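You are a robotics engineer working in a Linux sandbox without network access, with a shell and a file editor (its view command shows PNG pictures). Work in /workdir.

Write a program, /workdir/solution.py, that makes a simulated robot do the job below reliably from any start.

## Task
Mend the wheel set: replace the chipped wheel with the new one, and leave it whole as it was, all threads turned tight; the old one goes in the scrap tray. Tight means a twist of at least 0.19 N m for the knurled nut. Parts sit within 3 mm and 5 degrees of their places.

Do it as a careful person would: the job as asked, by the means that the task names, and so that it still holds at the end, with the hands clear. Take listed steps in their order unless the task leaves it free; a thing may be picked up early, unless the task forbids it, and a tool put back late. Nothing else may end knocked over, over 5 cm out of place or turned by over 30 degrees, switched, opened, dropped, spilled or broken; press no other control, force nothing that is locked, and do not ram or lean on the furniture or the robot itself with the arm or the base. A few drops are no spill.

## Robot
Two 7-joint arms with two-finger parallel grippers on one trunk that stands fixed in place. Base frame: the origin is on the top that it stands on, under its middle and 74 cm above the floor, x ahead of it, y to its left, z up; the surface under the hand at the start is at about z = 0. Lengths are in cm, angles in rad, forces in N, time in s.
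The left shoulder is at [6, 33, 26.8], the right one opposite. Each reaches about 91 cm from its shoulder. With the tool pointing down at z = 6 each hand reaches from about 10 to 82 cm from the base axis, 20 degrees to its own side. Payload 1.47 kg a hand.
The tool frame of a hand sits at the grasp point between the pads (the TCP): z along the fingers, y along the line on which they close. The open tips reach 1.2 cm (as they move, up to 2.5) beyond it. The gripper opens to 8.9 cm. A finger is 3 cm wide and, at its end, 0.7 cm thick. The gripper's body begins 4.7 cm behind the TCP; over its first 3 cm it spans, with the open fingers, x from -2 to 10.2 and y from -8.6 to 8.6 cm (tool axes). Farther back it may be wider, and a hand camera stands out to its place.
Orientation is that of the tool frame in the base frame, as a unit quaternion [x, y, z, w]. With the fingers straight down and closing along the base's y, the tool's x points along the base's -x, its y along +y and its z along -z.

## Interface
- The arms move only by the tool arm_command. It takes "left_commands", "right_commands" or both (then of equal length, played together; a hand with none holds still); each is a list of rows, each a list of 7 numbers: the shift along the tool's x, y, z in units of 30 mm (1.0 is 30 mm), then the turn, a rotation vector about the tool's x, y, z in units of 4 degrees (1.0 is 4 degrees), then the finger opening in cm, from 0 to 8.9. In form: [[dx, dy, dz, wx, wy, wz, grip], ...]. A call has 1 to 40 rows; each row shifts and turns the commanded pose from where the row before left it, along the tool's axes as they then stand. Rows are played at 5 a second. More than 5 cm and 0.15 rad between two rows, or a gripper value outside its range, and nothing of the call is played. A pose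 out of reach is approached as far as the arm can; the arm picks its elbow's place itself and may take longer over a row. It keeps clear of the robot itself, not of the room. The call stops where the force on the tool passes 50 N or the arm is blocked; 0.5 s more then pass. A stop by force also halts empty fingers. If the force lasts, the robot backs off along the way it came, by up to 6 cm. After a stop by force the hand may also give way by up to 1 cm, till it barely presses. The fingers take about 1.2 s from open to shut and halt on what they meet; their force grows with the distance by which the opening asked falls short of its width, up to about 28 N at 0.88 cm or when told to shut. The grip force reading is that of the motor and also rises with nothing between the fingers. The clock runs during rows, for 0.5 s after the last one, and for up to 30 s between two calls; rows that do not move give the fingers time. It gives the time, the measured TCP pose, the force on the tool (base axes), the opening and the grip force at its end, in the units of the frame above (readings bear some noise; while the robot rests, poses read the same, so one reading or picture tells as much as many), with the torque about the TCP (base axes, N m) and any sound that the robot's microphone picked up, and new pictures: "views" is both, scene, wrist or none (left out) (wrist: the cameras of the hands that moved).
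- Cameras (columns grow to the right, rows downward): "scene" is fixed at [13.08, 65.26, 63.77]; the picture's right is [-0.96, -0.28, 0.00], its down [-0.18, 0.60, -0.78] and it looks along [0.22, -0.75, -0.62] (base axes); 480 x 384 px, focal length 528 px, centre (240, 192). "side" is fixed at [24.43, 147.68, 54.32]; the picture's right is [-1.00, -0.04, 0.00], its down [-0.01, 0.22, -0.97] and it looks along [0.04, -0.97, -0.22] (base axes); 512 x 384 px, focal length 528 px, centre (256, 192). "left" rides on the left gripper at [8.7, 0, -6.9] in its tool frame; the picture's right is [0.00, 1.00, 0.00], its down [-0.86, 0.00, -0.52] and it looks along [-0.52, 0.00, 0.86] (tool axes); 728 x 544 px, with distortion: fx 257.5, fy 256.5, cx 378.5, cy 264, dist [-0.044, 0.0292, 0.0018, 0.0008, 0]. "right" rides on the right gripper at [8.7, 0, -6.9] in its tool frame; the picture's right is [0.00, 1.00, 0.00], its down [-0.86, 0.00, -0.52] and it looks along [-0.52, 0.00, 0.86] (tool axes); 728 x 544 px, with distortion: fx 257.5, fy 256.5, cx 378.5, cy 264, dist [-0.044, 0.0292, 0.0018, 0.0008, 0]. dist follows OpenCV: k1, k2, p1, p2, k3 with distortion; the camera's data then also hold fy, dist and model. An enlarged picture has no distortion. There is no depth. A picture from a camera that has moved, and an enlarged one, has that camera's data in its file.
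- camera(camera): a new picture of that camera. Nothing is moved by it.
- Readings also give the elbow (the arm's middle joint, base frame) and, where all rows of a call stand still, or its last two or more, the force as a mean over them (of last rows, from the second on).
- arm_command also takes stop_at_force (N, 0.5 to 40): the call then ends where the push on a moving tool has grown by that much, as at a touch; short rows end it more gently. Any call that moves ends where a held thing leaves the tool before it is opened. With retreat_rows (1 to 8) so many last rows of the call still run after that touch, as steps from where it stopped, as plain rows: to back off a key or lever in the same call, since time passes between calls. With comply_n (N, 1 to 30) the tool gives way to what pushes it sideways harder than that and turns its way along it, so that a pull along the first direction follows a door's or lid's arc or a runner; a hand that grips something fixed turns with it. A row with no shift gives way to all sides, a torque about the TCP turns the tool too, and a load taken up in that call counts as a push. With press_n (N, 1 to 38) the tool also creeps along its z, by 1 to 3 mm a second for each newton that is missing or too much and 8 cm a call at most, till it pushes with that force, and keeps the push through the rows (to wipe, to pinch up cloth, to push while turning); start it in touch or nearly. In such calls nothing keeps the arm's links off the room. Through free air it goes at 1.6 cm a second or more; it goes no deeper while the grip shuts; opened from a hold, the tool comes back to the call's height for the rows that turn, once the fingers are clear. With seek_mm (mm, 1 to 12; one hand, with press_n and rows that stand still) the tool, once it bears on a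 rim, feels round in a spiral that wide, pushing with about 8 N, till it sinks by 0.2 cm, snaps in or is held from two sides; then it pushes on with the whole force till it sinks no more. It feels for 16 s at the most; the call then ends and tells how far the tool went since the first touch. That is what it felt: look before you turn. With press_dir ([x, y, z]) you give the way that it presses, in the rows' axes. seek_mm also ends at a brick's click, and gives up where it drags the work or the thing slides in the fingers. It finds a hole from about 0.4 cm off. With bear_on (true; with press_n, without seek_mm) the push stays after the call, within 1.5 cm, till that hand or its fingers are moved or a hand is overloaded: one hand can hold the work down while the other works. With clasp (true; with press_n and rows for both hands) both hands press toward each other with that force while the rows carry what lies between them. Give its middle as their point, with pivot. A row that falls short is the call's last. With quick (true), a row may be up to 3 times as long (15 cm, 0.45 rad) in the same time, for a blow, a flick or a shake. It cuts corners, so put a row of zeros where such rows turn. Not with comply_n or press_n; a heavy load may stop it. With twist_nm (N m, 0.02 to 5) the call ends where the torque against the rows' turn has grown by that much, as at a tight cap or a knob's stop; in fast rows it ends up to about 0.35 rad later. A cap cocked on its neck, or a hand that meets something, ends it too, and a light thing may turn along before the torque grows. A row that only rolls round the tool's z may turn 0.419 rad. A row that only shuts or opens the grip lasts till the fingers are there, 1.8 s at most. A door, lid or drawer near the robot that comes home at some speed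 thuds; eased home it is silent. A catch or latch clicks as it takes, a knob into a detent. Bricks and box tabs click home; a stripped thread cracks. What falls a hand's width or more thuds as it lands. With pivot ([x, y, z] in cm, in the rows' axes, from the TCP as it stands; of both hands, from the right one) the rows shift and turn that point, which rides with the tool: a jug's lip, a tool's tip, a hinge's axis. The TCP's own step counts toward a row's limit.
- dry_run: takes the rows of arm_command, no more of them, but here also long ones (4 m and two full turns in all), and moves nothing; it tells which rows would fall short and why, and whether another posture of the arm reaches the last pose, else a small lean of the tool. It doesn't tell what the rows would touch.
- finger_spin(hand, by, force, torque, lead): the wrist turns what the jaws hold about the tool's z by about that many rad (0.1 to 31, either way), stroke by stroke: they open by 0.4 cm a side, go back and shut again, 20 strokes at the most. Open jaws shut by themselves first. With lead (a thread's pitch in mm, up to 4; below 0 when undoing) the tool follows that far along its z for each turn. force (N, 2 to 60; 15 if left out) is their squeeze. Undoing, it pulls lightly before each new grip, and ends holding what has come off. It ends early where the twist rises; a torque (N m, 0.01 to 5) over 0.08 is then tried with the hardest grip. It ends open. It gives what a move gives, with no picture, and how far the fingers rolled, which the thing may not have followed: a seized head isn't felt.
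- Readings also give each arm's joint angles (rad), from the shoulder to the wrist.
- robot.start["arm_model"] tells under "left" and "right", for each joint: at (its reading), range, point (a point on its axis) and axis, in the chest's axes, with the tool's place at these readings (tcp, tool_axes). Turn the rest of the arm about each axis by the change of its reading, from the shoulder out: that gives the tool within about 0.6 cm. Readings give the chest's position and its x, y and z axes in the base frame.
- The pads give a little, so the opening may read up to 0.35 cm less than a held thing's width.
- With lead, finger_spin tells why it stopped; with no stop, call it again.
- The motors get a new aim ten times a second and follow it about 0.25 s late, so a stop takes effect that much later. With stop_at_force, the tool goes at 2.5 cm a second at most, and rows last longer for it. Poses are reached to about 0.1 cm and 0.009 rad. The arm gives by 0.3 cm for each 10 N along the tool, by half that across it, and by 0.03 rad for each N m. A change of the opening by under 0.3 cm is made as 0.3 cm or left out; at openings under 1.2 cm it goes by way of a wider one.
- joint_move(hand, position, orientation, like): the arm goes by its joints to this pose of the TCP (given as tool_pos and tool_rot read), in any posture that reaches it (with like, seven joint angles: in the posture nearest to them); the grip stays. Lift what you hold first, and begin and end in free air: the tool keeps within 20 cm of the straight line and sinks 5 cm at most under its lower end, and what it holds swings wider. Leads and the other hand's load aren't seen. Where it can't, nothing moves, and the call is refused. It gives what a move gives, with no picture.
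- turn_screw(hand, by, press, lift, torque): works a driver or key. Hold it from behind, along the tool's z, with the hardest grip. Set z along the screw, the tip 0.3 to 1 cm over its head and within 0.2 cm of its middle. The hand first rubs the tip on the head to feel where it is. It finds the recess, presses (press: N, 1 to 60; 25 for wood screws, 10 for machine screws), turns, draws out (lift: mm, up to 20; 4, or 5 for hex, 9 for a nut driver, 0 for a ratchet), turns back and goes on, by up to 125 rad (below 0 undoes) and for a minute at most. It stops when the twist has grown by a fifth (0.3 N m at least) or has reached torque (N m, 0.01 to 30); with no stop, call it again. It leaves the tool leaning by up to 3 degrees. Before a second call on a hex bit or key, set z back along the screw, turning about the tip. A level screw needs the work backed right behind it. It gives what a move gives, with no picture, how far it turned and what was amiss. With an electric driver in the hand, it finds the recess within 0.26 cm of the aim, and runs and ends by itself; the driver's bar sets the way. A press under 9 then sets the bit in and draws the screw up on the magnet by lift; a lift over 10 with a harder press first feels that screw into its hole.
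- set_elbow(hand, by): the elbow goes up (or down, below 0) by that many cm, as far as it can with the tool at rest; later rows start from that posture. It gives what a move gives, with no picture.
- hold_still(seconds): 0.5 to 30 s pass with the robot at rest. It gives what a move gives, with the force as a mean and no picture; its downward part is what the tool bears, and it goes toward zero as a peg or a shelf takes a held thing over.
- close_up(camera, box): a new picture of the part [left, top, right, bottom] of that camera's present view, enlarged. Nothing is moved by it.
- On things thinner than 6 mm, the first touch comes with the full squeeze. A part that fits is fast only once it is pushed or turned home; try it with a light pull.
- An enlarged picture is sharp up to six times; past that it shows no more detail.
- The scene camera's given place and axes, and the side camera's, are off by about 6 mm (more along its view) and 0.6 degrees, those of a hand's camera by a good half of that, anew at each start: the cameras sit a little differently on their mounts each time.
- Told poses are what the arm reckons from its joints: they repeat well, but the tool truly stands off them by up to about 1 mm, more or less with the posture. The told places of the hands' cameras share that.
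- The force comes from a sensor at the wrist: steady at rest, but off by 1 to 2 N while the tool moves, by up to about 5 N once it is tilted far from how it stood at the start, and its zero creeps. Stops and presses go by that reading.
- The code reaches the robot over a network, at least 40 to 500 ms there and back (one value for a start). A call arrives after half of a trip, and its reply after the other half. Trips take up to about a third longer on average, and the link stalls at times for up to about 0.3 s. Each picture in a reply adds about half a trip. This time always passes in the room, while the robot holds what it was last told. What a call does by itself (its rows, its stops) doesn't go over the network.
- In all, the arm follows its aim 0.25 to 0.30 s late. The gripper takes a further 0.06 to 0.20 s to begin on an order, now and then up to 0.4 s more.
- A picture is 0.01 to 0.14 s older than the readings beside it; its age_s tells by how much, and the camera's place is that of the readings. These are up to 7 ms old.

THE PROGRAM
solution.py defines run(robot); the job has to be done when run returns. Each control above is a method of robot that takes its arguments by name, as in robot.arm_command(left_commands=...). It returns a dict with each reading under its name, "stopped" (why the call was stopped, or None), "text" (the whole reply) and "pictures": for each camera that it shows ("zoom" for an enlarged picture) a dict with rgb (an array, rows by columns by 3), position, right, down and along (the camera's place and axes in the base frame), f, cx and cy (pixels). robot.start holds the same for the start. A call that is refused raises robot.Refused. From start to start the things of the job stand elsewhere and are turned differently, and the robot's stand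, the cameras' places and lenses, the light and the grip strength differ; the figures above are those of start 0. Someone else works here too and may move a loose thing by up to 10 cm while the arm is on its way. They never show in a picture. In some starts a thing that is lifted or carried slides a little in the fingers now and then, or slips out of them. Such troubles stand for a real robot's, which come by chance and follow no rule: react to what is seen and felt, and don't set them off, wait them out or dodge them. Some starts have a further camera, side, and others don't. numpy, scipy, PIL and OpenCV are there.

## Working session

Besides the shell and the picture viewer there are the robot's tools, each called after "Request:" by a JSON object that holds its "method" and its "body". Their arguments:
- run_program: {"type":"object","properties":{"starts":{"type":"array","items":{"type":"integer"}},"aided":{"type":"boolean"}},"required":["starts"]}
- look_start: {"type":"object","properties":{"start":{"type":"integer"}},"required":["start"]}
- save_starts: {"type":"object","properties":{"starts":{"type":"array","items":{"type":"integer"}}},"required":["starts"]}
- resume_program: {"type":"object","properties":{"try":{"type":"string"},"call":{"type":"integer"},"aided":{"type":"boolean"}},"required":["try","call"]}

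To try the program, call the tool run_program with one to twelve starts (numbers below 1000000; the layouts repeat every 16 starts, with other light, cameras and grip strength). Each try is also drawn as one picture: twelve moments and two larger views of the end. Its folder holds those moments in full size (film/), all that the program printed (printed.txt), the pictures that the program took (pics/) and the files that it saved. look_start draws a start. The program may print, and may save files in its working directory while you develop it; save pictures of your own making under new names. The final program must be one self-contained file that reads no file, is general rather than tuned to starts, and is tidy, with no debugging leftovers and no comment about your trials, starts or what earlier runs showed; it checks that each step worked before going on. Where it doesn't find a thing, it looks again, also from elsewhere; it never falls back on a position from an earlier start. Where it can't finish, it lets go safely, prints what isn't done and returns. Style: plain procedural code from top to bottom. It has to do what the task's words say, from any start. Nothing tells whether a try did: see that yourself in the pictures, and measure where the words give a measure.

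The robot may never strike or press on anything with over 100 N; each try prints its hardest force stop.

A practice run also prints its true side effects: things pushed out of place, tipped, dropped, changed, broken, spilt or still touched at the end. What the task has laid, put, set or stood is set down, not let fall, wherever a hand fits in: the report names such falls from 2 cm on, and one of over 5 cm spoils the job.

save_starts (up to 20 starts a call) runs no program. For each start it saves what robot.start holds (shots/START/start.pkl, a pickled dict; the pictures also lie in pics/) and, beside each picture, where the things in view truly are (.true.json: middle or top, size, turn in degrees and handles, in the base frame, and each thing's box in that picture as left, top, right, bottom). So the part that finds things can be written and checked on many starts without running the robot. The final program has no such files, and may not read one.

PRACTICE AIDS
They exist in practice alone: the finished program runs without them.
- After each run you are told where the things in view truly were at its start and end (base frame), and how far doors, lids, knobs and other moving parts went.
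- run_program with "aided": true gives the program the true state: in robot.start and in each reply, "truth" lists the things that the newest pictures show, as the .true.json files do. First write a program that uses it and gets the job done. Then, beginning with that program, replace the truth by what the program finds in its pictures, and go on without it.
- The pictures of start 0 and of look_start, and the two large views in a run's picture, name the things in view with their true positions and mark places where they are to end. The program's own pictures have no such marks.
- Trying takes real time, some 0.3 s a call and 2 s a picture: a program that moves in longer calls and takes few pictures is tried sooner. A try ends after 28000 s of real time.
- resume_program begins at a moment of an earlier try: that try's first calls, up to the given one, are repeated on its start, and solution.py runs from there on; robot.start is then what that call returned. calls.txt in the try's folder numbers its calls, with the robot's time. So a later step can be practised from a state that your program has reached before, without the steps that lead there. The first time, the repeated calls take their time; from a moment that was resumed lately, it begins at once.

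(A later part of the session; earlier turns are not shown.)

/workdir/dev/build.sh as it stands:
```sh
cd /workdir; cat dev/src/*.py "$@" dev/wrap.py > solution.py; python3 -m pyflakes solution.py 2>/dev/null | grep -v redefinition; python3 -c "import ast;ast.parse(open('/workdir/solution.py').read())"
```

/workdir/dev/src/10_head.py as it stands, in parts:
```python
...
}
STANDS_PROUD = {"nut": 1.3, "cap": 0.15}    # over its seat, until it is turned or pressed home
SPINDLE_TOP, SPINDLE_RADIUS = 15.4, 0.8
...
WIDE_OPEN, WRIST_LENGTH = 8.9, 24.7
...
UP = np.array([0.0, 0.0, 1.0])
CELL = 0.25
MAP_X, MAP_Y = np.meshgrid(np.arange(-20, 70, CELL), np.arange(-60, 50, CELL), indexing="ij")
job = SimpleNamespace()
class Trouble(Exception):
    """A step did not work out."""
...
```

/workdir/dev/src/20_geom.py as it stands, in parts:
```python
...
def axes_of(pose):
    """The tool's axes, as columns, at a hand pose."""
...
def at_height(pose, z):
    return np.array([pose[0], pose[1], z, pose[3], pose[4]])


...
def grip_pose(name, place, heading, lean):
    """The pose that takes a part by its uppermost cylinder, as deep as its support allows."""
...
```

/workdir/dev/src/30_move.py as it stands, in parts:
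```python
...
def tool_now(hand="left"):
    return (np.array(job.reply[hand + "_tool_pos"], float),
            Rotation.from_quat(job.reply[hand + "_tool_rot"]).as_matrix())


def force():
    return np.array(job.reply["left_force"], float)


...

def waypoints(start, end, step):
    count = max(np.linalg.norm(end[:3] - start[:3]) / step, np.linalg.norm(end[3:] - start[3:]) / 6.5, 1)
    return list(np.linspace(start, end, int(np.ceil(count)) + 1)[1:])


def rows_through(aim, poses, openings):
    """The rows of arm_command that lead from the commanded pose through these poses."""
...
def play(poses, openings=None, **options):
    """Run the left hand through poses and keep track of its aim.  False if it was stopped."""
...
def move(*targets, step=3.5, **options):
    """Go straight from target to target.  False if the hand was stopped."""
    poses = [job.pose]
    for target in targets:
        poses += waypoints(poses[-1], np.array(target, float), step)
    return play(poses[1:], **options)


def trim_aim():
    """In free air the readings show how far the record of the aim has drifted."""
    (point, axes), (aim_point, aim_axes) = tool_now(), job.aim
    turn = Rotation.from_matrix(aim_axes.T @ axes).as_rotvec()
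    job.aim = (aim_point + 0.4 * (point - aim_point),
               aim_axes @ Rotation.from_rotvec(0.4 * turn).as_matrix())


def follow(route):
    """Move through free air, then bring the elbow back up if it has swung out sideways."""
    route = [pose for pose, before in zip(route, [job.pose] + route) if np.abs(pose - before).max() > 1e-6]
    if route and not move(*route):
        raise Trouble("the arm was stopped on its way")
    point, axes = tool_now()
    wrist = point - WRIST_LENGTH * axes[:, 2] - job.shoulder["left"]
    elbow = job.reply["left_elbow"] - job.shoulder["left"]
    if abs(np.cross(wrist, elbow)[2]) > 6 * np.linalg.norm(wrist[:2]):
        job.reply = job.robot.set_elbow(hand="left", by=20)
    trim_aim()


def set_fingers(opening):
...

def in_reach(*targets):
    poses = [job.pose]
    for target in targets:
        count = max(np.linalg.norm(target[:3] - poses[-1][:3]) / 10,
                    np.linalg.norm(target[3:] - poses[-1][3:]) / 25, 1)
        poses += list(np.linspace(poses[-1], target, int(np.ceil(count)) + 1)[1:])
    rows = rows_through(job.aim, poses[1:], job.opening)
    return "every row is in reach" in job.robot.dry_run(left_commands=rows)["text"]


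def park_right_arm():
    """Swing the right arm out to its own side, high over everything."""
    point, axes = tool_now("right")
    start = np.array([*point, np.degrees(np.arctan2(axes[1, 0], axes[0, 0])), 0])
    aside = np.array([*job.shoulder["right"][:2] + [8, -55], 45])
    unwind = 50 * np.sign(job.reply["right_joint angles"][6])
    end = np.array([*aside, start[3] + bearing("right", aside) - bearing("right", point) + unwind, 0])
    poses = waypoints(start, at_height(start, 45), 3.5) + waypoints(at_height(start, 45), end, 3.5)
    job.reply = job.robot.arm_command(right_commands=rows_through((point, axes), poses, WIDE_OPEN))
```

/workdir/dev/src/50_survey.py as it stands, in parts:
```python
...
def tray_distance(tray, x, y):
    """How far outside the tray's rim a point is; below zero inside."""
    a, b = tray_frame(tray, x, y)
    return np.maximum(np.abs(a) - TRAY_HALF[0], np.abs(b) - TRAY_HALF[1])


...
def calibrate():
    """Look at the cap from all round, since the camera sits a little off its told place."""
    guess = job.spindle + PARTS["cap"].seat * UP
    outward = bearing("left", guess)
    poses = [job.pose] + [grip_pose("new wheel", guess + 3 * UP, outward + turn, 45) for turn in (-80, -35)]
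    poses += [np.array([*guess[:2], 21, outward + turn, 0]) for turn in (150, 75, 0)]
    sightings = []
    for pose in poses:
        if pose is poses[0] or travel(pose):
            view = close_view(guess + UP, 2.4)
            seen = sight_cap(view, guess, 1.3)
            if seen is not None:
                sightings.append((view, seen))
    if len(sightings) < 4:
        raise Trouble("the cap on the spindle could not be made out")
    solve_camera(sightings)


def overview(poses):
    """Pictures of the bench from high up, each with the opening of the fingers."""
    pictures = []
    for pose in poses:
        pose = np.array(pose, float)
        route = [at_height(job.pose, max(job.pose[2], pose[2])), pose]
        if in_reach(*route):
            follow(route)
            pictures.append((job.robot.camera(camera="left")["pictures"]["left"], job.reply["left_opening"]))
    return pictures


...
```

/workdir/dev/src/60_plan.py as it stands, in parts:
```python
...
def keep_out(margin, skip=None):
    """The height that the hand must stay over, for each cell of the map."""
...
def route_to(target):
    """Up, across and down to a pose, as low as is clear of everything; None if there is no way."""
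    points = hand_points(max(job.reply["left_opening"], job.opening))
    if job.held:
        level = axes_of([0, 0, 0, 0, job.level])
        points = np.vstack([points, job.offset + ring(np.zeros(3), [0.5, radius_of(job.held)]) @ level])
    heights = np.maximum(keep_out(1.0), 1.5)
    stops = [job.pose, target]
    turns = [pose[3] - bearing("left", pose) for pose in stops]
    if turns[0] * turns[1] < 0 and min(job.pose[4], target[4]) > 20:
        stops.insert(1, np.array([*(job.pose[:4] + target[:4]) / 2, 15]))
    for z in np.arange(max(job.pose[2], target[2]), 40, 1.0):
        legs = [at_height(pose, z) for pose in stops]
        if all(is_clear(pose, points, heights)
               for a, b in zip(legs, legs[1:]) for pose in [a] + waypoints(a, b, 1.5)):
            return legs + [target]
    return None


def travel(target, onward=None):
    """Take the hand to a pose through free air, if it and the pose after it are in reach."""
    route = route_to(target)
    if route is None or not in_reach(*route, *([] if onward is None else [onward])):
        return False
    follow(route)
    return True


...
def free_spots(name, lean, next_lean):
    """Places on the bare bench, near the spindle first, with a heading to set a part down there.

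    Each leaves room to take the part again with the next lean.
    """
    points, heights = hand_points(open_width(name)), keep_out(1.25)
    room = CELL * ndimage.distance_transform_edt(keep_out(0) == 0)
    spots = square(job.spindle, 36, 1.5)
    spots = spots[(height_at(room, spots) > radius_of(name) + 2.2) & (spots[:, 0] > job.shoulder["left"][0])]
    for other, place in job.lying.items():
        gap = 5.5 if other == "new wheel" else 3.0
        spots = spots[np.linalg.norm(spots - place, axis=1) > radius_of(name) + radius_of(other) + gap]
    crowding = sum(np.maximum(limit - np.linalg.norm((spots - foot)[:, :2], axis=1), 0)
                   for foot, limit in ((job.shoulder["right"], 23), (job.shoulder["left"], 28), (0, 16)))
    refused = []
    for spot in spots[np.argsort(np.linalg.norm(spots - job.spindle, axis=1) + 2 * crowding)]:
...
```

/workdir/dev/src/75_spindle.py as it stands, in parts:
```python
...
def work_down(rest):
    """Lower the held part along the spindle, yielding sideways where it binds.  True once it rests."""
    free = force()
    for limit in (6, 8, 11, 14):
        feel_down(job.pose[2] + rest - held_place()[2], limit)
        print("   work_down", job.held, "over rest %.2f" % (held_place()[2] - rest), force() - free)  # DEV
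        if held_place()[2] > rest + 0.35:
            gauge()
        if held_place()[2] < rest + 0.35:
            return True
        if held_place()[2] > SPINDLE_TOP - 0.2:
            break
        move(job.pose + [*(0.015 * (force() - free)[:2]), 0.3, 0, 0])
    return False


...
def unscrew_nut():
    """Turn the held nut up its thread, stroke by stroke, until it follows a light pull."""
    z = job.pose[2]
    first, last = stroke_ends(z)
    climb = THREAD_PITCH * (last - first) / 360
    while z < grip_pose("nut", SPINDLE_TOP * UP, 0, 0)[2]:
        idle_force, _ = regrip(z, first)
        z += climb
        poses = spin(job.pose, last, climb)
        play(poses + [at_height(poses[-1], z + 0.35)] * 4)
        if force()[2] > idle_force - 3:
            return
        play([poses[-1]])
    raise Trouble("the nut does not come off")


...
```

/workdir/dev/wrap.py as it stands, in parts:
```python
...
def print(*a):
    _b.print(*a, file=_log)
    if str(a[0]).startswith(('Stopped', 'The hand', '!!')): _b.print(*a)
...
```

```bash
cd /workdir/dev; cp -r src src_v016; python3 - <<'E'
import re
def sub(f, a, b):
    s = open('src/'+f).read()
    assert s.count(a) == 1, (f, a, s.count(a))
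    open('src/'+f, 'w').write(s.replace(a, b))

sub('30_move.py', '''def waypoints(start, end, step):
    count = max(np.linalg.norm(end[:3] - start[:3]) / step, np.linalg.norm(end[3:] - start[3:]) / 6.5, 1)
''', '''def waypoints(start, end, step, turn=6.5):
    count = max(np.linalg.norm(end[:3] - start[:3]) / step, np.linalg.norm(end[3:] - start[3:]) / turn, 1)
''')
sub('30_move.py', '''    """Move through free air, then bring the elbow back up if it has swung out sideways."""
    route = [pose for pose, before in zip(route, [job.pose] + route) if np.abs(pose - before).max() > 1e-6]
    if route and not move(*route):
        raise Trouble("the arm was stopped on its way")
''', '''    """Move through free air, then bring the elbow back up if it has swung out sideways.

    False, with the hand raised a little, if the arm was stopped on its way.
    """
    route = [pose for pose, before in zip(route, [job.pose] + route) if np.abs(pose - before).max() > 1e-6]
    if route and not move(*route):
        move(at_height(job.pose, job.pose[2] + 3))
        return False
''')
sub('30_move.py', '''        job.reply = job.robot.set_elbow(hand="left", by=20)
    trim_aim()
''', '''        job.reply = job.robot.set_elbow(hand="left", by=20)
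    trim_aim()
    return True
''')
s = open('src/30_move.py').read()
s = s[:s.index('def in_reach')] + '''def in_reach(*targets):
    """Whether the arm can go straight from target to target, tried in as fine steps as a call allows."""
    for stretch in np.arange(1, 8, 0.5):
        poses = [pose for start, end in zip((job.pose,) + targets, targets)
                 for pose in waypoints(start, end, 3.5 * stretch, 6.5 * stretch)]
        if len(poses) <= 40:
            break
    rows = rows_through(job.aim, poses, job.opening)
    return "every row is in reach" in job.robot.dry_run(left_commands=rows)["text"]


def park_right_arm():
    """Take the right arm up and out to its own side, with its upper arm turned away from the work."""
    point, axes = tool_now("right")
    aside = np.array([*(job.shoulder["right"][:2] + [-18, -47]), 45, -90, 0])
    lift = (aside[2] - point[2]) / 6 * UP @ axes / 3
    job.robot.arm_command(right_commands=[[*lift, 0, 0, 0, WIDE_OPEN]] * 6)
    job.reply = job.robot.joint_move(hand="right", position=aside[:3].tolist(),
                                     orientation=Rotation.from_matrix(axes_of(aside)).as_quat().tolist(),
                                     like=[-2.85, 0.57, 1.54, 1.1, -0.62, 1.94, 0.0])
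    print("   parked", job.reply["right_joint angles"], job.reply["right_tool_pos"])  # DEV


'''
open('src/30_move.py', 'w').write(s)

sub('60_plan.py', '''    if turns[0] * turns[1] < 0 and min(job.pose[4], target[4]) > 20:
        stops.insert(1, np.array([*(job.pose[:4] + target[:4]) / 2, 15]))
''', '''    if turns[0] * turns[1] < 0:    # a leaning hand that swings past the arm's own line winds the arm up
        stops[1:1] = [np.array([*pose[:4], min(pose[4], 10)]) for pose in stops]
''')
sub('60_plan.py', '''    if route is None or not in_reach(*route, *([] if onward is None else [onward])):
        return False
    follow(route)
    return True
''', '''    return route is not None and in_reach(*route, *([] if onward is None else [onward])) and follow(route)
''')
sub('60_plan.py', '''    room = CELL * ndimage.distance_transform_edt(keep_out(0) == 0)
''', '''    room = CELL * ndimage.distance_transform_edt((keep_out(0) == 0) & (tray_distance(job.tray, MAP_X, MAP_Y) > 0))
''')
sub('50_survey.py', '''        if in_reach(*route):
            follow(route)
            pictures''', '''        if in_reach(*route) and follow(route):
            pictures''')
sub('50_survey.py', '''    poses = [job.pose] + [grip_pose("new wheel", guess + 3 * UP, outward + turn, 45) for turn in (-80, -35)]
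    poses += [np.array([*guess[:2], 21, outward + turn, 0]) for turn in (150, 75, 0)]
''', '''    poses = [job.pose] + [np.array([*guess[:2], 21, outward + turn, 0]) for turn in (150, 75, -10)]
    poses += [grip_pose("new wheel", guess + 3 * UP, outward + turn, 45) for turn in (-35, -80)]
''')
sub('75_spindle.py', '''    for limit in (6, 8, 11, 14):
''', '''    for limit in (6, 8, 8, 11, 11, 14, 14):
''')
sub('75_spindle.py', '''        play(poses + [at_height(poses[-1], z + 0.35)] * 4)
        if force()[2] > idle_force - 3:
            return
        play([poses[-1]])
''', '''        if not play(poses + [at_height(poses[-1], z + 0.35)] * 4):
            last = job.pose[3] - 10
        elif force()[2] > idle_force - 3:
            return
        else:
            play([poses[-1]])
''')
sub('10_head.py', '{"nut": 1.3, "cap": 0.15}', '{"nut": 1.15, "cap": 0.15}')
E
sed -i 's/for turn in (0, 30, -30/for turn in (0, 30, -30/' src/60_plan.py
sh build.sh; cat src/75_spindle.py | sed -n 40,75p
```

```text
    if not move(at_height(job.pose, top), step=0.5, stop_at_force=15):
        raise Trouble(f"the {name} binds on the spindle")
    job.mounted.remove(name)
    gauge()  # DEV


def work_down(rest):
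    """Lower the held part along the spindle, yielding sideways where it binds.  True once it rests."""
    free = force()
    for limit in (6, 8, 8, 11, 11, 14, 14):
        feel_down(job.pose[2] + rest - held_place()[2], limit)
        print("   work_down", job.held, "over rest %.2f" % (held_place()[2] - rest), force() - free)  # DEV
        if held_place()[2] > rest + 0.35:
            gauge()
        if held_place()[2] < rest + 0.35:
            return True
        if held_place()[2] > SPINDLE_TOP - 0.2:
            break
        move(job.pose + [*(0.015 * (force() - free)[:2]), 0.3, 0, 0])
    return False


def slide_on():
    """Bring the held part over the spindle and down onto what is there.  False if it will not go."""
    name = job.held
    heading = spindle_heading(name)
    for nudge in [(0, 0), (0, 0), (0.15, 0), (-0.15, 0), (0, 0.15), (0, -0.15)]:
        if not gauge():
            break
        move(carrying_pose([*(job.spindle[:2] + nudge), SPINDLE_TOP + 0.9], heading))
        if work_down(PARTS[name].seat + STANDS_PROUD.get(name, 0)):
            return True
        move(carrying_pose(job.spindle + (SPINDLE_TOP + 1.2) * UP, heading), step=0.5)
    return False
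```

Request:
{"method": "run_program", "body": {"starts": [49,53,55,59,60,62]}}

```text
start 49: the program ran to its end; ended at 713 s after 378 calls; force stops 0; side effects: none; picture: runs/018_start49/film.png
truly, at the start (base frame, cm): new wheel middle [32.7, -25.3, 0.8], turned 74.0 degrees; short spacer middle [21.0, -20.0, 5.0], turned -90.0 degrees; white wheel middle [21.0, -20.0, 6.4], turned -90.0 degrees; long spacer middle [21.0, -20.0, 8.2], turned -90.0 degrees; green wheel middle [21.0, -20.0, 10.0], turned -90.0 degrees; clamping flange middle [21.0, -20.0, 11.6], turned -90.0 degrees; knurled nut middle [21.0, -20.0, 13.3], turned -90.0 degrees; thread cap middle [21.0, -20.0, 15.2], turned -90.0 degrees; chipped wheel middle [21.0, -20.0, 3.6], turned -90.0 degrees; scrap tray top [22.0, 0.0, 0.4], turned -90.0 degrees; leaflet middle [56.4, -25.5, 13.3], turned -108.0 degrees; scrap tray middle [22.0, 0.0, 1.4], turned -90.0 degrees
truly, at the end (base frame, cm): new wheel middle [21.0, -20.0, 3.6], turned 65.0 degrees; short spacer middle [21.0, -20.0, 5.0], turned -90.0 degrees; white wheel middle [21.0, -20.0, 6.4], turned -90.0 degrees; long spacer middle [21.0, -20.0, 8.2], turned -90.0 degrees; green wheel middle [21.0, -20.0, 10.0], turned -51.0 degrees; clamping flange middle [21.0, -20.0, 11.6], turned -95.0 degrees; knurled nut middle [21.0, -20.0, 13.3], turned 139.0 degrees; thread cap middle [21.0, -20.0, 15.2], turned -90.0 degrees; chipped wheel middle [22.0, 0.0, 1.2], turned -140.0 degrees; scrap tray top [22.0, 0.0, 0.4], turned -90.0 degrees; scrap tray middle [22.0, 0.0, 1.4], turned -90.0 degrees; leaflet middle [56.4, -25.5, 13.3], turned -108.0 degrees
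!! 251 follow<travel<spindle_heading green wheel stopped in row 7 : the held thing left the tool; the commanded pose is now the measured one
!! 332 screw_down_nut<put_on nut stopped in row 15 : the torque grew by the amount asked; the commanded pose is now the measured one

start 53: the program ran to its end; ended at 702 s after 359 calls; force stops 0; side effects: none; picture: runs/018_start53/film.png
truly, at the start (base frame, cm): new wheel middle [25.7, -13.1, 0.8], turned -143.0 degrees; short spacer middle [16.0, -15.0, 5.0], turned -90.0 degrees; white wheel middle [16.0, -15.0, 6.4], turned -90.0 degrees; long spacer middle [16.0, -15.0, 8.2], turned -90.0 degrees; green wheel middle [16.0, -15.0, 10.0], turned -90.0 degrees; clamping flange middle [16.0, -15.0, 11.6], turned -90.0 degrees; knurled nut middle [16.0, -15.0, 13.3], turned -90.0 degrees; thread cap middle [16.0, -15.0, 15.2], turned -90.0 degrees; chipped wheel middle [16.0, -15.0, 3.6], turned -90.0 degrees; scrap tray top [17.0, 5.0, 0.4], turned -90.0 degrees; leaflet middle [46.5, -13.9, 13.3], turned -82.0 degrees; dressing stick carton middle [48.0, -62.0, 3.0], turned -83.0 degrees
truly, at the end (base frame, cm): new wheel middle [16.0, -15.0, 3.6], turned -134.0 degrees; short spacer middle [16.0, -15.0, 5.0], turned -89.0 degrees; white wheel middle [16.0, -15.0, 6.4], turned -90.0 degrees; long spacer middle [16.0, -15.0, 8.2], turned -110.0 degrees; green wheel middle [16.0, -15.0, 10.0], turned -91.0 degrees; clamping flange middle [16.0, -15.0, 11.6], turned -86.0 degrees; knurled nut middle [16.0, -15.0, 13.3], turned 134.0 degrees; thread cap middle [16.0, -15.0, 15.2], turned -90.0 degrees; chipped wheel middle [16.8, 4.7, 1.2], turned -121.0 degrees; scrap tray top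 [17.0, 5.0, 0.4], turned -90.0 degrees; scrap tray middle [17.0, 5.0, 1.4], turned -90.0 degrees; leaflet middle [46.5, -13.9, 13.3], turned -82.0 degrees
!! 326 screw_down_nut<put_on nut stopped in row 15 : the torque grew by the amount asked; the commanded pose is now the measured one

start 55: the program ran to its end; ended at 711 s after 428 calls; force stops 0; side effects: none; picture: runs/018_start55/film.png
truly, at the start (base frame, cm): new wheel middle [8.9, -14.0, 0.8], turned 57.0 degrees; short spacer middle [21.0, -10.0, 5.0], turned -90.0 degrees; white wheel middle [21.0, -10.0, 6.4], turned -90.0 degrees; long spacer middle [21.0, -10.0, 8.2], turned -90.0 degrees; green wheel middle [21.0, -10.0, 10.0], turned -90.0 degrees; clamping flange middle [21.0, -10.0, 11.6], turned -90.0 degrees; knurled nut middle [21.0, -10.0, 13.3], turned -90.0 degrees; thread cap middle [21.0, -10.0, 15.2], turned -90.0 degrees; chipped wheel middle [21.0, -10.0, 3.6], turned -90.0 degrees; scrap tray top [22.0, 10.0, 0.4], turned -90.0 degrees; leaflet middle [45.2, 1.5, 13.3], turned -90.0 degrees; scrap tray middle [22.0, 10.0, 1.4], turned -90.0 degrees; dressing stick carton middle [53.0, -57.0, 3.0], turned -83.0 degrees; blotter carton middle [53.0, 37.0, 3.5], turned -95.0 degrees
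truly, at the end (base frame, cm): new wheel middle [21.0, -10.0, 3.6], turned 153.0 degrees; short spacer middle [21.0, -10.0, 5.0], turned -91.0 degrees; white wheel middle [21.0, -10.0, 6.4], turned -90.0 degrees; long spacer middle [21.0, -10.0, 8.2], turned -91.0 degrees; green wheel middle [21.0, -10.0, 10.0], turned -91.0 degrees; clamping flange middle [21.0, -10.0, 11.6], turned -90.0 degrees; knurled nut middle [21.0, -10.0, 13.3], turned 79.0 degrees; thread cap middle [21.0, -10.0, 15.2], turned -89.0 degrees; chipped wheel middle [22.1, 9.8, 1.2], turned -134.0 degrees; scrap tray top [22.0, 10.0, 0.4], turned -90.0 degrees; leaflet middle [45.2, 1.5, 13.3], turned -90.0 degrees; scrap tray middle [22.0, 10.0, 1.4], turned -90.0 degrees
!! 343 screw_down_nut<put_on nut stopped in row 3 : the torque grew by the amount asked; the commanded pose is now the measured one
!! 374 screw_down_nut<put_on nut stopped in row 12 : the torque grew by the amount asked; the commanded pose is now the measured one

start 59: the program ran to its end; ended at 699 s after 378 calls; force stops 0; side effects: none; picture: runs/018_start59/film.png
truly, at the start (base frame, cm): new wheel middle [22.1, -24.6, 0.8], turned 177.0 degrees; short spacer middle [21.0, -10.0, 5.0], turned -90.0 degrees; white wheel middle [21.0, -10.0, 6.4], turned -90.0 degrees; long spacer middle [21.0, -10.0, 8.2], turned -90.0 degrees; green wheel middle [21.0, -10.0, 10.0], turned -90.0 degrees; clamping flange middle [21.0, -10.0, 11.6], turned -90.0 degrees; knurled nut middle [21.0, -10.0, 13.3], turned -90.0 degrees; thread cap middle [21.0, -10.0, 15.2], turned -90.0 degrees; chipped wheel middle [21.0, -10.0, 3.6], turned -90.0 degrees; scrap tray top [22.0, 10.0, 0.4], turned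 -90.0 degrees; leaflet middle [44.2, 3.4, 13.3], turned -89.0 degrees; scrap tray middle [22.0, 10.0, 1.4], turned -90.0 degrees
truly, at the end (base frame, cm): new wheel middle [21.0, -10.0, 3.6], turned -159.0 degrees; short spacer middle [21.0, -10.0, 5.0], turned -99.0 degrees; white wheel middle [21.0, -10.0, 6.4], turned -97.0 degrees; long spacer middle [21.0, -10.0, 8.2], turned -98.0 degrees; green wheel middle [21.0, -10.0, 10.0], turned -110.0 degrees; clamping flange middle [21.0, -10.0, 11.6], turned -123.0 degrees; knurled nut middle [21.0, -10.0, 13.2], turned 88.0 degrees; thread cap middle [30.1, -14.6, 0.9], turned -51.0 degrees; chipped wheel middle [22.2, 10.0, 1.2], turned 6.0 degrees; scrap tray top [22.0, 10.0, 0.4], turned -90.0 degrees; leaflet middle [44.2, 3.4, 13.3], turned -89.0 degrees; scrap tray middle [22.0, 10.0, 1.4], turned -90.0 degrees
!! 81 follow<travel<set_down nut stopped in row 8 : the held thing left the tool; the commanded pose is now the measured one
!! 91 lift_off<take_off flange stopped in row 7 : the held thing left the tool; the commanded pose is now the measured one
Stopped: the nut does not come tight.

start 60: the program ran to its end; ended at 626 s after 362 calls; force stops 0; side effects: none; picture: runs/018_start60/film.png
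truly, at the start (base frame, cm): new wheel middle [8.0, -17.0, 0.8], turned 49.0 degrees; short spacer middle [21.0, -10.0, 5.0], turned -90.0 degrees; white wheel middle [21.0, -10.0, 6.4], turned -90.0 degrees; long spacer middle [21.0, -10.0, 8.2], turned -90.0 degrees; green wheel middle [21.0, -10.0, 10.0], turned -90.0 degrees; clamping flange middle [21.0, -10.0, 11.6], turned -90.0 degrees; knurled nut middle [21.0, -10.0, 13.3], turned -90.0 degrees; thread cap middle [21.0, -10.0, 15.2], turned -90.0 degrees; chipped wheel middle [21.0, -10.0, 3.6], turned -90.0 degrees; scrap tray top [22.0, 10.0, 0.4], turned -90.0 degrees; dressing stick carton middle [53.0, -57.0, 3.0], turned -83.0 degrees; leaflet middle [53.7, -18.9, 13.3], turned -92.0 degrees; scrap tray middle [22.0, 10.0, 1.4], turned -90.0 degrees
truly, at the end (base frame, cm): new wheel middle [21.0, -10.0, 3.6], turned 126.0 degrees; short spacer middle [21.0, -10.0, 5.0], turned -90.0 degrees; white wheel middle [21.0, -10.0, 6.4], turned -112.0 degrees; long spacer middle [21.0, -10.0, 8.2], turned -90.0 degrees; green wheel middle [21.0, -10.0, 10.0], turned -90.0 degrees; clamping flange middle [21.0, -10.0, 11.6], turned -104.0 degrees; knurled nut middle [21.0, -10.0, 13.3], turned 161.0 degrees; thread cap middle [21.0, -10.0, 15.2], turned -89.0 degrees; chipped wheel middle [22.3, 10.0, 1.2], turned -134.0 degrees; scrap tray top [22.0, 10.0, 0.4], turned -90.0 degrees; scrap tray middle [22.0, 10.0, 1.4], turned -90.0 degrees; leaflet middle [53.7, -18.9, 13.3], turned -92.0 degrees
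!! 325 screw_down_nut<put_on nut stopped in row 15 : the torque grew by the amount asked; the commanded pose is now the measured one

start 62: the program ran to its end; ended at 659 s after 358 calls; force stops 0; side effects: none; picture: runs/018_start62/film.png
truly, at the start (base frame, cm): new wheel middle [26.9, -35.3, 0.8], turned 84.0 degrees; white wheel middle [21.0, -15.0, 6.4], turned -90.0 degrees; long spacer middle [21.0, -15.0, 8.2], turned -90.0 degrees; green wheel middle [21.0, -15.0, 10.0], turned -90.0 degrees; clamping flange middle [21.0, -15.0, 11.6], turned -90.0 degrees; knurled nut middle [21.0, -15.0, 13.3], turned -90.0 degrees; thread cap middle [21.0, -15.0, 15.2], turned -90.0 degrees; chipped wheel middle [21.0, -15.0, 3.6], turned -90.0 degrees; scrap tray top [22.0, 5.0, 0.4], turned -90.0 degrees; leaflet middle [53.9, -19.1, 13.3], turned -107.0 degrees; scrap tray middle [22.0, 5.0, 1.4], turned -90.0 degrees; dressing stick carton middle [53.0, -62.0, 3.0], turned -83.0 degrees
truly, at the end (base frame, cm): new wheel middle [21.0, -15.0, 3.6], turned 104.0 degrees; white wheel middle [21.0, -15.0, 6.4], turned -90.0 degrees; long spacer middle [21.0, -15.0, 8.2], turned -90.0 degrees; green wheel middle [21.0, -15.0, 10.0], turned -90.0 degrees; clamping flange middle [21.0, -15.0, 11.6], turned -91.0 degrees; knurled nut middle [21.0, -15.0, 13.3], turned 133.0 degrees; thread cap middle [21.0, -15.0, 15.2], turned -89.0 degrees; chipped wheel middle [22.0, 5.0, 1.2], turned -138.0 degrees; scrap tray top [22.0, 5.0, 0.4], turned -90.0 degrees; scrap tray middle [22.0, 5.0, 1.4], turned -90.0 degrees; leaflet middle [53.9, -19.1, 13.3], turned -107.0 degrees
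!! 319 screw_down_nut<put_on nut stopped in row 15 : the torque grew by the amount asked; the commanded pose is now the measured one
```

```bash
cd /workdir; cat > dev/lg.sh <<'E'
# usage: lg.sh run from to
awk -v a=$2 -v b=$3 '/^# [0-9]+/{n=$2} n>=a && n<=b' /workdir/runs/$1/log.txt | grep -v 'close_up\|^!!' | sed 's/ q \[.*\] e \[[^]]*\]//' | cut -c1-${4:-190}
E
grep -h "twist\|parked" runs/018_*/log.txt; grep -c snap runs/018_*/log.txt; grep -n "^==" runs/018_start59/log.txt | tail -3; sh dev/lg.sh 018_start59 318 380
```

```text
   parked [-2.85, 0.525, 1.475, 1.115, -0.555, 1.909, -0.026] [-12.05, -79.95, 44.97]
   twist 0.32
   parked [-2.838, 0.532, 1.473, 1.107, -0.564, 1.92, -0.023] [-12.04, -79.98, 44.99]
   twist 0.34
   parked [-2.836, 0.525, 1.466, 1.107, -0.559, 1.92, -0.024] [-12.02, -79.95, 44.98]
   twist 0.05
   twist 0.33999999999999997
   parked [-2.84, 0.529, 1.475, 1.108, -0.564, 1.916, -0.024] [-12.0, -80.05, 45.04]
   parked [-2.831, 0.532, 1.468, 1.1, -0.562, 1.923, -0.023] [-12.01, -79.99, 45.03]
   twist 0.33
   parked [-2.836, 0.529, 1.47, 1.103, -0.564, 1.922, -0.026] [-12.04, -79.96, 45.02]
   twist 0.32
runs/018_start49/log.txt:1
runs/018_start53/log.txt:1
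runs/018_start55/log.txt:1
runs/018_start59/log.txt:0
runs/018_start60/log.txt:1
runs/018_start62/log.txt:1
298:== put_on green wheel
316:== put_on flange
339:== put_on nut
# 320 regrip<screw_down_nut<put_on t518 [21.08, -9.98, 14.99] az84/0 F [-0.4, -0.4, 0.7] Tz -0.01 o 4.75 0.1  
# 321 set_fingers<take_hold<regrip t520 [21.08, -9.95, 14.92] az84/0 F [-0.5, 0.0, 0.1] Tz 0.0 o 3.56 28.2  
# 322 screw_down_nut<put_on t524 [21.04, -9.95, 14.88] az134/0 F [-0.8, 0.0, 1.2] Tz 0.0 o 3.56 28.4  
# 323 regrip<screw_down_nut<put_on t528 [20.99, -9.97, 14.91] az84/0 F [-0.6, -0.5, -0.1] Tz 0.01 o 4.75 0.0  
# 324 set_fingers<take_hold<regrip t529 [20.98, -10.0, 14.97] az84/0 F [-0.8, 0.2, 0.5] Tz 0.0 o 3.6 27.6  
# 325 screw_down_nut<put_on t533 [21.01, -10.03, 14.89] az134/0 F [-0.9, -0.2, 3.5] Tz 0.03 o 3.6 27.8  
# 326 regrip<screw_down_nut<put_on t537 [21.05, -9.96, 15.02] az84/0 F [-0.6, -0.4, 0.1] Tz 0.0 o 4.81 0.0  
# 327 set_fingers<take_hold<regrip t539 [21.03, -9.97, 15.0] az84/0 F [-0.7, -0.4, 0.5] Tz 0.01 o 3.6 27.9  
# 328 screw_down_nut<put_on t543 [21.04, -9.94, 14.84] az133/0 F [-0.8, 0.0, 3.9] Tz 0.03 o 3.6 28.0  
# 329 regrip<screw_down_nut<put_on t547 [20.99, -9.97, 14.92] az84/0 F [-0.7, 0.0, 0.3] Tz 0.01 o 4.81 0.0  
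# 330 set_fingers<take_hold<regrip t548 [21.01, -9.96, 14.92] az84/0 F [-0.6, 0.0, 0.6] Tz 0.01 o 3.56 28.7  
# 331 screw_down_nut<put_on t552 [21.0, -9.97, 14.85] az133/0 F [-0.5, -0.5, 3.3] Tz 0.02 o 3.53 28.1  
# 332 regrip<screw_down_nut<put_on t556 [21.04, -9.95, 14.89] az84/0 F [-0.8, -0.4, 0.0] Tz 0.0 o 4.75 0.1  
# 333 set_fingers<take_hold<regrip t558 [21.04, -9.96, 14.89] az84/0 F [-0.6, -0.5, 0.5] Tz 0.01 o 3.56 28.1  
# 334 screw_down_nut<put_on t562 [21.03, -9.99, 14.84] az133/0 F [-0.9, -0.3, 3.7] Tz 0.03 o 3.56 27.6  
# 335 regrip<screw_down_nut<put_on t566 [20.99, -9.95, 14.89] az84/0 F [-0.4, -0.3, 0.4] Tz 0.01 o 4.75 0.1  
# 336 set_fingers<take_hold<regrip t568 [21.01, -9.95, 14.92] az84/0 F [-0.5, -0.4, 0.6] Tz 0.01 o 3.6 26.9  
# 337 screw_down_nut<put_on t571 [21.02, -9.98, 14.81] az134/0 F [0.0, -0.4, 0.9] Tz 0.01 o 3.6 27.0  
# 338 regrip<screw_down_nut<put_on t575 [21.0, -9.97, 14.87] az84/0 F [-0.9, -0.4, 0.3] Tz 0.01 o 4.81 0.0  
# 339 set_fingers<take_hold<regrip t577 [21.01, -9.96, 14.89] az84/0 F [0.0, 0.1, 0.6] Tz 0.01 o 3.6 27.9  
# 340 screw_down_nut<put_on t580 [21.01, -9.97, 14.77] az134/0 F [-0.1, 0.1, 0.5] Tz 0.01 o 3.56 28.1  
# 341 regrip<screw_down_nut<put_on t585 [21.01, -9.97, 14.88] az84/0 F [-0.6, -0.5, 0.3] Tz 0.01 o 4.75 0.2  
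# 342 set_fingers<take_hold<regrip t586 [21.02, -9.97, 14.87] az84/0 F [-0.5, -0.4, 0.7] Tz 0.01 o 3.53 28.0  
# 343 screw_down_nut<put_on t590 [21.03, -10.01, 14.83] az133/0 F [-0.3, -0.5, 3.7] Tz 0.03 o 3.53 27.4  
# 344 regrip<screw_down_nut<put_on t595 [21.07, -9.96, 14.94] az84/0 F [-0.3, -0.1, 0.3] Tz 0.02 o 4.75 0.0  
# 345 set_fingers<take_hold<regrip t596 [21.07, -9.95, 14.91] az84/0 F [-0.4, -0.2, 0.5] Tz 0.01 o 3.56 28.1  
# 346 screw_down_nut<put_on t600 [21.0, -10.0, 14.83] az134/0 F [-1.0, -0.1, 3.6] Tz 0.03 o 3.56 27.4  
# 347 regrip<screw_down_nut<put_on t604 [21.0, -9.97, 14.85] az84/0 F [-0.3, 0.0, -0.1] Tz 0.02 o 4.75 0.1  
# 348 set_fingers<take_hold<regrip t606 [21.02, -9.96, 14.85] az84/0 F [-0.1, -0.1, 0.1] Tz 0.02 o 3.56 26.9  
# 349 screw_down_nut<put_on t610 [21.04, -9.97, 14.77] az133/0 F [-0.3, -0.5, 0.8] Tz 0.01 o 3.56 26.9  
# 350 regrip<screw_down_nut<put_on t614 [21.06, -9.99, 14.82] az84/0 F [-0.6, -0.3, -0.3] Tz 0.02 o 4.81 0.0  
# 351 set_fingers<take_hold<regrip t615 [21.06, -9.98, 14.82] az84/0 F [-0.7, -0.3, -0.1] Tz 0.02 o 3.6 27.6  
# 352 screw_down_nut<put_on t619 [21.05, -10.03, 14.77] az133/0 F [-0.3, -0.1, 3.3] Tz 0.03 o 3.6 27.7  
# 353 regrip<screw_down_nut<put_on t623 [21.06, -9.96, 14.84] az84/0 F [-0.8, -0.3, 0.0] Tz 0.02 o 4.84 0.1  
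# 354 set_fingers<take_hold<regrip t625 [21.06, -9.97, 14.84] az84/0 F [-0.5, -0.3, 0.3] Tz 0.02 o 3.6 26.7  
# 355 screw_down_nut<put_on t629 [21.01, -9.96, 14.74] az133/0 F [-0.7, -0.5, 0.1] Tz 0.01 o 3.56 25.6  
# 356 regrip<screw_down_nut<put_on t633 [21.02, -9.99, 14.87] az84/0 F [-0.5, -0.3, 0.3] Tz 0.01 o 4.81 0.0  
# 357 set_fingers<take_hold<regrip t635 [21.03, -9.99, 14.87] az84/0 F [-0.4, -0.4, 0.7] Tz 0.01 o 3.56 27.5  
# 358 screw_down_nut<put_on t639 [21.04, -9.99, 14.81] az134/0 F [-0.2, 0.5, 3.3] Tz 0.03 o 3.56 27.9  
# 359 regrip<screw_down_nut<put_on t643 [21.02, -9.94, 14.86] az84/0 F [-0.4, -0.4, 0.1] Tz 0.0 o 4.75 0.1  
# 360 set_fingers<take_hold<regrip t645 [21.03, -9.95, 14.87] az84/0 F [-0.7, -0.4, 0.4] Tz 0.0 o 3.6 28.3  
# 361 screw_down_nut<put_on t649 [21.04, -9.98, 14.77] az133/0 F [-1.0, 0.4, 3.8] Tz 0.02 o 3.6 27.8  
# 362 regrip<screw_down_nut<put_on t654 [20.99, -9.94, 14.8] az84/0 F [-0.2, -0.5, 0.2] Tz 0.02 o 4.81 0.1  
# 363 set_fingers<take_hold<regrip t655 [21.0, -9.94, 14.8] az84/0 F [-0.2, -0.5, 0.3] Tz 0.01 o 3.6 26.8  
# 364 screw_down_nut<put_on t659 [21.0, -9.98, 14.77] az134/0 F [-1.0, -0.5, 3.3] Tz 0.02 o 3.6 26.6  
# 365 regrip<screw_down_nut<put_on t663 [21.03, -9.96, 14.8] az84/0 F [-0.7, -0.3, 0.1] Tz 0.01 o 4.81 0.1  
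# 366 set_fingers<take_hold<regrip t665 [21.03, -9.95, 14.8] az84/0 F [-0.7, -0.2, 0.5] Tz 0.01 o 3.56 27.9  
# 367 screw_down_nut<put_on t668 [21.03, -9.98, 14.74] az133/0 F [-0.7, 0.0, 3.4] Tz 0.02 o 3.56 28.2  
# 368 regrip<screw_down_nut<put_on t673 [21.02, -9.94, 14.78] az84/0 F [-0.8, -0.5, 0.4] Tz 0.01 o 4.75 0.2  
# 369 set_fingers<take_hold<regrip t674 [20.99, -9.96, 14.78] az84/0 F [-0.5, -0.4, 0.9] Tz 0.01 o 3.53 27.6  
# 370 screw_down_nut<put_on t678 [21.02, -10.02, 14.75] az134/0 F [-0.5, 0.1, 3.4] Tz 0.02 o 3.53 28.2  
# 371 regrip<screw_down_nut<put_on t682 [21.07, -9.95, 14.82] az84/0 F [-0.8, -0.1, 0.3] Tz 0.01 o 4.75 0.0  
# 372 set_fingers<take_hold<regrip t683 [21.07, -9.95, 14.81] az84/0 F [-0.7, -0.1, 0.5] Tz 0.01 o 3.56 27.9  
# 373 screw_down_nut<put_on t687 [21.06, -9.94, 14.77] az133/0 F [-0.2, 0.8, 3.6] Tz 0.02 o 3.56 28.2  
# 374 regrip<screw_down_nut<put_on t691 [21.02, -9.97, 14.78] az84/0 F [-0.6, -0.6, 0.1] Tz 0.01 o 4.81 0.0  
# 375 set_fingers<take_hold<regrip t693 [20.99, -9.95, 14.77] az84/0 F [-0.4, -0.2, 0.3] Tz 0.01 o 3.6 28.1  
# 376 screw_down_nut<put_on t696 [21.03, -9.97, 14.72] az133/0 F [-1.1, -0.1, 3.4] Tz 0.03 o 3.6 28.3  
Stopped: the nut does not come tight.
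Not done: put on the nut, put on the cap
# 377 set_fingers<let_go<stand_clear t697 [21.01, -9.96, 14.61] az134/0 F [-0.7, -0.1, -0.3] Tz 0.01 o 5.33 0.1  
# 378 stand_clear t699 [21.0, -9.96, 29.83] az134/0 F [-0.7, -0.2, 0.1] Tz 0.01 o 5.33 0.0  
```

```bash
cd /workdir; sh dev/lg.sh 018_start59 40 100; cat runs/018_start59/printed.txt | head; ls runs/018_start59
```

```text
# 40 feel_down<set_down<put_aside t67 [30.12, -14.55, 2.67] az-33/0 F [-0.2, -0.2, 0.6] Tz 0.0 o 1.87 28.1 TOUCH 15  
   set_down cap [ 30.06 -14.56   0.02]
# 41 set_fingers<let_go<set_down t68 [30.12, -14.54, 2.67] az-33/0 F [-0.3, 0.0, 0.2] Tz 0.0 o 3.56 0.0  
# 42 rise<set_down<put_aside t70 [30.08, -14.49, 6.67] az-33/0 F [-1.1, -0.5, -0.1] Tz 0.0 o 3.6 0.1  
   inspect cap [ 30.11 -14.56   0.  ] off [ 0.05 -0.  ] support 0.99 True
== take_off nut
# 45 follow<travel<spindle_heading t73 [21.07, -9.95, 19.91] az-71/0 F [-0.6, -0.3, 0.4] Tz 0.0 o 5.27 0.0  
   onspindle nut [21.01 -9.96 12.49] off [-0.02  0.01 -0.01] support 0.93 True
# 47 grip_on_spindle<take_off t75 [21.01, -9.97, 14.96] az-71/0 F [-0.5, 0.1, 0.2] Tz 0.01 o 5.27 0.1  
# 48 set_fingers<take_hold<grip_on_spindle t77 [21.05, -9.95, 14.99] az-71/0 F [0.7, 0.5, 0.6] Tz 0.01 o 3.56 28.0  
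# 51 regrip<unscrew_nut<take_off t80 [21.04, -9.95, 14.96] az134/0 F [-0.5, -0.5, 0.0] Tz 0.01 o 4.75 0.0  
# 52 set_fingers<take_hold<regrip t81 [21.03, -9.94, 14.97] az134/0 F [-0.5, -0.4, 0.4] Tz 0.01 o 3.6 28.1  
# 53 unscrew_nut<take_off t85 [21.05, -9.95, 15.14] az84/0 F [2.4, -2.9, -5.1] Tz -0.02 o 3.6 27.5  
# 54 unscrew_nut<take_off t86 [21.05, -9.95, 15.14] az84/0 F [0.7, 0.2, 0.6] Tz 0.04 o 3.6 28.3  
# 55 regrip<unscrew_nut<take_off t91 [21.0, -9.98, 15.11] az134/0 F [-0.5, -0.4, 0.2] Tz 0.01 o 4.81 0.1  
# 56 set_fingers<take_hold<regrip t92 [21.03, -9.94, 15.11] az134/0 F [1.3, 1.5, 1.1] Tz 0.03 o 3.56 27.5  
# 57 unscrew_nut<take_off t96 [21.04, -9.95, 15.25] az84/0 F [4.0, -3.6, -7.7] Tz -0.02 o 3.56 28.0  
# 58 unscrew_nut<take_off t97 [21.05, -9.95, 15.25] az84/0 F [2.3, 0.6, 0.2] Tz 0.02 o 3.56 28.2  
# 59 regrip<unscrew_nut<take_off t101 [21.01, -9.97, 15.22] az134/0 F [-0.5, -0.6, 0.3] Tz 0.01 o 4.81 0.1  
# 60 set_fingers<take_hold<regrip t102 [21.02, -9.96, 15.22] az134/0 F [-0.5, 0.0, 0.5] Tz 0.01 o 3.56 28.0  
# 61 unscrew_nut<take_off t107 [21.05, -9.93, 15.41] az84/0 F [2.2, -4.5, -7.6] Tz -0.02 o 3.56 28.1  
# 62 unscrew_nut<take_off t108 [21.05, -9.93, 15.41] az84/0 F [0.1, -0.2, 0.4] Tz 0.05 o 3.56 28.0  
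# 63 regrip<unscrew_nut<take_off t112 [21.03, -9.96, 15.38] az134/0 F [0.0, -0.3, 0.3] Tz 0.01 o 4.75 0.1  
# 64 set_fingers<take_hold<regrip t113 [21.03, -9.94, 15.45] az134/0 F [-0.1, 0.4, 0.3] Tz 0.0 o 3.53 28.0  
# 65 unscrew_nut<take_off t117 [21.04, -9.95, 15.59] az84/0 F [2.3, -3.5, -5.6] Tz -0.02 o 3.53 27.9  
# 66 unscrew_nut<take_off t118 [21.05, -9.95, 15.59] az84/0 F [0.4, -0.2, 0.4] Tz 0.05 o 3.53 27.9  
# 67 regrip<unscrew_nut<take_off t122 [21.02, -10.0, 15.56] az133/0 F [-0.4, -0.1, 0.0] Tz 0.0 o 4.84 0.0  
# 68 set_fingers<take_hold<regrip t124 [21.06, -9.98, 15.57] az134/0 F [-0.6, -0.1, 0.3] Tz 0.0 o 3.56 27.9  
# 69 unscrew_nut<take_off t128 [21.07, -9.97, 15.72] az84/0 F [0.9, -3.9, -6.3] Tz -0.02 o 3.56 28.0  
# 70 unscrew_nut<take_off t128 [21.07, -9.97, 15.72] az84/0 F [-0.4, -0.4, -0.3] Tz -0.01 o 3.56 28.0  
# 71 regrip<unscrew_nut<take_off t133 [21.07, -9.99, 15.69] az133/0 F [-0.6, -0.2, -0.1] Tz 0.01 o 4.75 0.1  
# 72 set_fingers<take_hold<regrip t134 [21.09, -9.99, 15.69] az134/0 F [-0.2, -0.1, 0.6] Tz 0.01 o 3.6 27.8  
# 73 unscrew_nut<take_off t138 [21.02, -10.03, 15.85] az84/0 F [0.7, -3.8, -6.0] Tz -0.03 o 3.6 28.0  
# 74 unscrew_nut<take_off t139 [21.02, -10.03, 15.85] az84/0 F [-0.6, -0.3, 0.0] Tz 0.04 o 3.6 27.5  
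# 75 regrip<unscrew_nut<take_off t143 [20.98, -9.98, 15.82] az134/0 F [-0.6, -0.5, 0.4] Tz 0.01 o 4.75 0.0  
# 76 set_fingers<take_hold<regrip t145 [21.02, -9.95, 15.83] az134/0 F [0.8, 1.0, 1.1] Tz 0.01 o 3.56 28.2  
# 77 unscrew_nut<take_off t149 [21.0, -9.94, 16.22] az84/0 F [0.8, 0.7, -1.4] Tz 0.01 o 3.56 28.3  
# 78 lift_off<take_off t151 [21.03, -9.96, 19.16] az84/0 F [-0.8, -0.1, -0.6] Tz 0.0 o 3.56 28.2  
   gauge nut shift [-0.06  0.05  0.02] world [ 0.04 -0.06 -0.02] pitch 0.1 support 0.94
# 81 follow<travel<set_down t153 [16.41, -11.34, 19.13] az36/0 F [-0.8, -0.6, 0.0] Tz 0.0 o 0.0 8.8 stopped in row 8 : the held thing left the tool; the commanded pose is now the measured on
# 82 set_fingers<let_go<recover t155 [16.38, -11.35, 19.12] az36/0 F [-0.9, -0.6, -0.1] Tz 0.0 o 5.24 0.1  
# 83 hold_still t157 [16.38, -11.35, 19.12] az36/0 F [-0.9, -0.5, -0.1] Tz 0.0 o 5.24 0.0  
# 84 rise<recover t158 [16.39, -11.36, 19.66] az36/0 F [-0.2, -0.3, 0.2] Tz 0.0 o 5.24 0.0  
# 85 camera full_view<search<recover
== take_off flange
# 87 follow<travel<spindle_heading t164 [21.24, -9.17, 20.94] az-106/45 F [-1.6, 0.3, 0.8] Tz 0.18 o 4.45 0.0  
   onspindle flange [ 21.06 -10.    10.77] off [ 0.03 -0.02 -0.03] support 0.98 True
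# 89 grip_on_spindle<take_off t168 [21.25, -9.23, 14.41] az-106/45 F [-1.6, -0.2, 0.9] Tz 0.16 o 4.45 0.1  
# 90 set_fingers<take_hold<grip_on_spindle t169 [21.26, -9.22, 14.4] az-106/45 F [-1.0, 0.0, 0.8] Tz 0.16 o 2.75 28.2  
# 91 lift_off<take_off t171 [21.26, -9.23, 16.93] az-106/45 F [0.6, 0.4, 0.9] Tz 0.22 o 1.12 28.5 stopped in row 7 : the held thing left the tool; the commanded pose is now the measured one 
# 92 set_fingers<let_go<recover t173 [21.18, -9.27, 16.92] az-106/45 F [-1.2, 0.4, 0.8] Tz 0.14 o 4.52 0.1  
# 93 hold_still t175 [21.18, -9.27, 16.92] az-106/45 F [-1.3, 0.3, 0.6] Tz 0.14 o 4.52 0.1  
# 95 follow<travel<spindle_heading t176 [21.19, -9.19, 20.88] az-106/45 F [-1.8, 0.0, 0.6] Tz 0.18 o 4.52 0.1  
   onspindle flange [21.06 -9.97 10.69] off [ 0.03  0.   -0.11] support 0.97 True
   onspindle flange [21.06 -9.98 10.7 ] off [ 0.02 -0.   -0.1 ] support 0.96 True
# 99 grip_on_spindle<take_off t180 [21.23, -9.24, 14.37] az-106/45 F [-1.8, 0.2, 0.8] Tz 0.2 o 4.52 0.2  
# 100 set_fingers<take_hold<grip_on_spindle t182 [21.25, -9.24, 14.37] az-106/45 F [-0.7, 0.6, 0.6] Tz 0.2 o 2.75 27.9  
!! 81 follow<travel<set_down nut stopped in row 8 : the held thing left the tool; the commanded pose is now the measured one
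!! 91 lift_off<take_off flange stopped in row 7 : the held thing left the tool; the commanded pose is now the measured one
Stopped: the nut does not come tight.
calls.txt
film
film.png
log.txt
pics
printed.txt
solution.py
state.pkl
```

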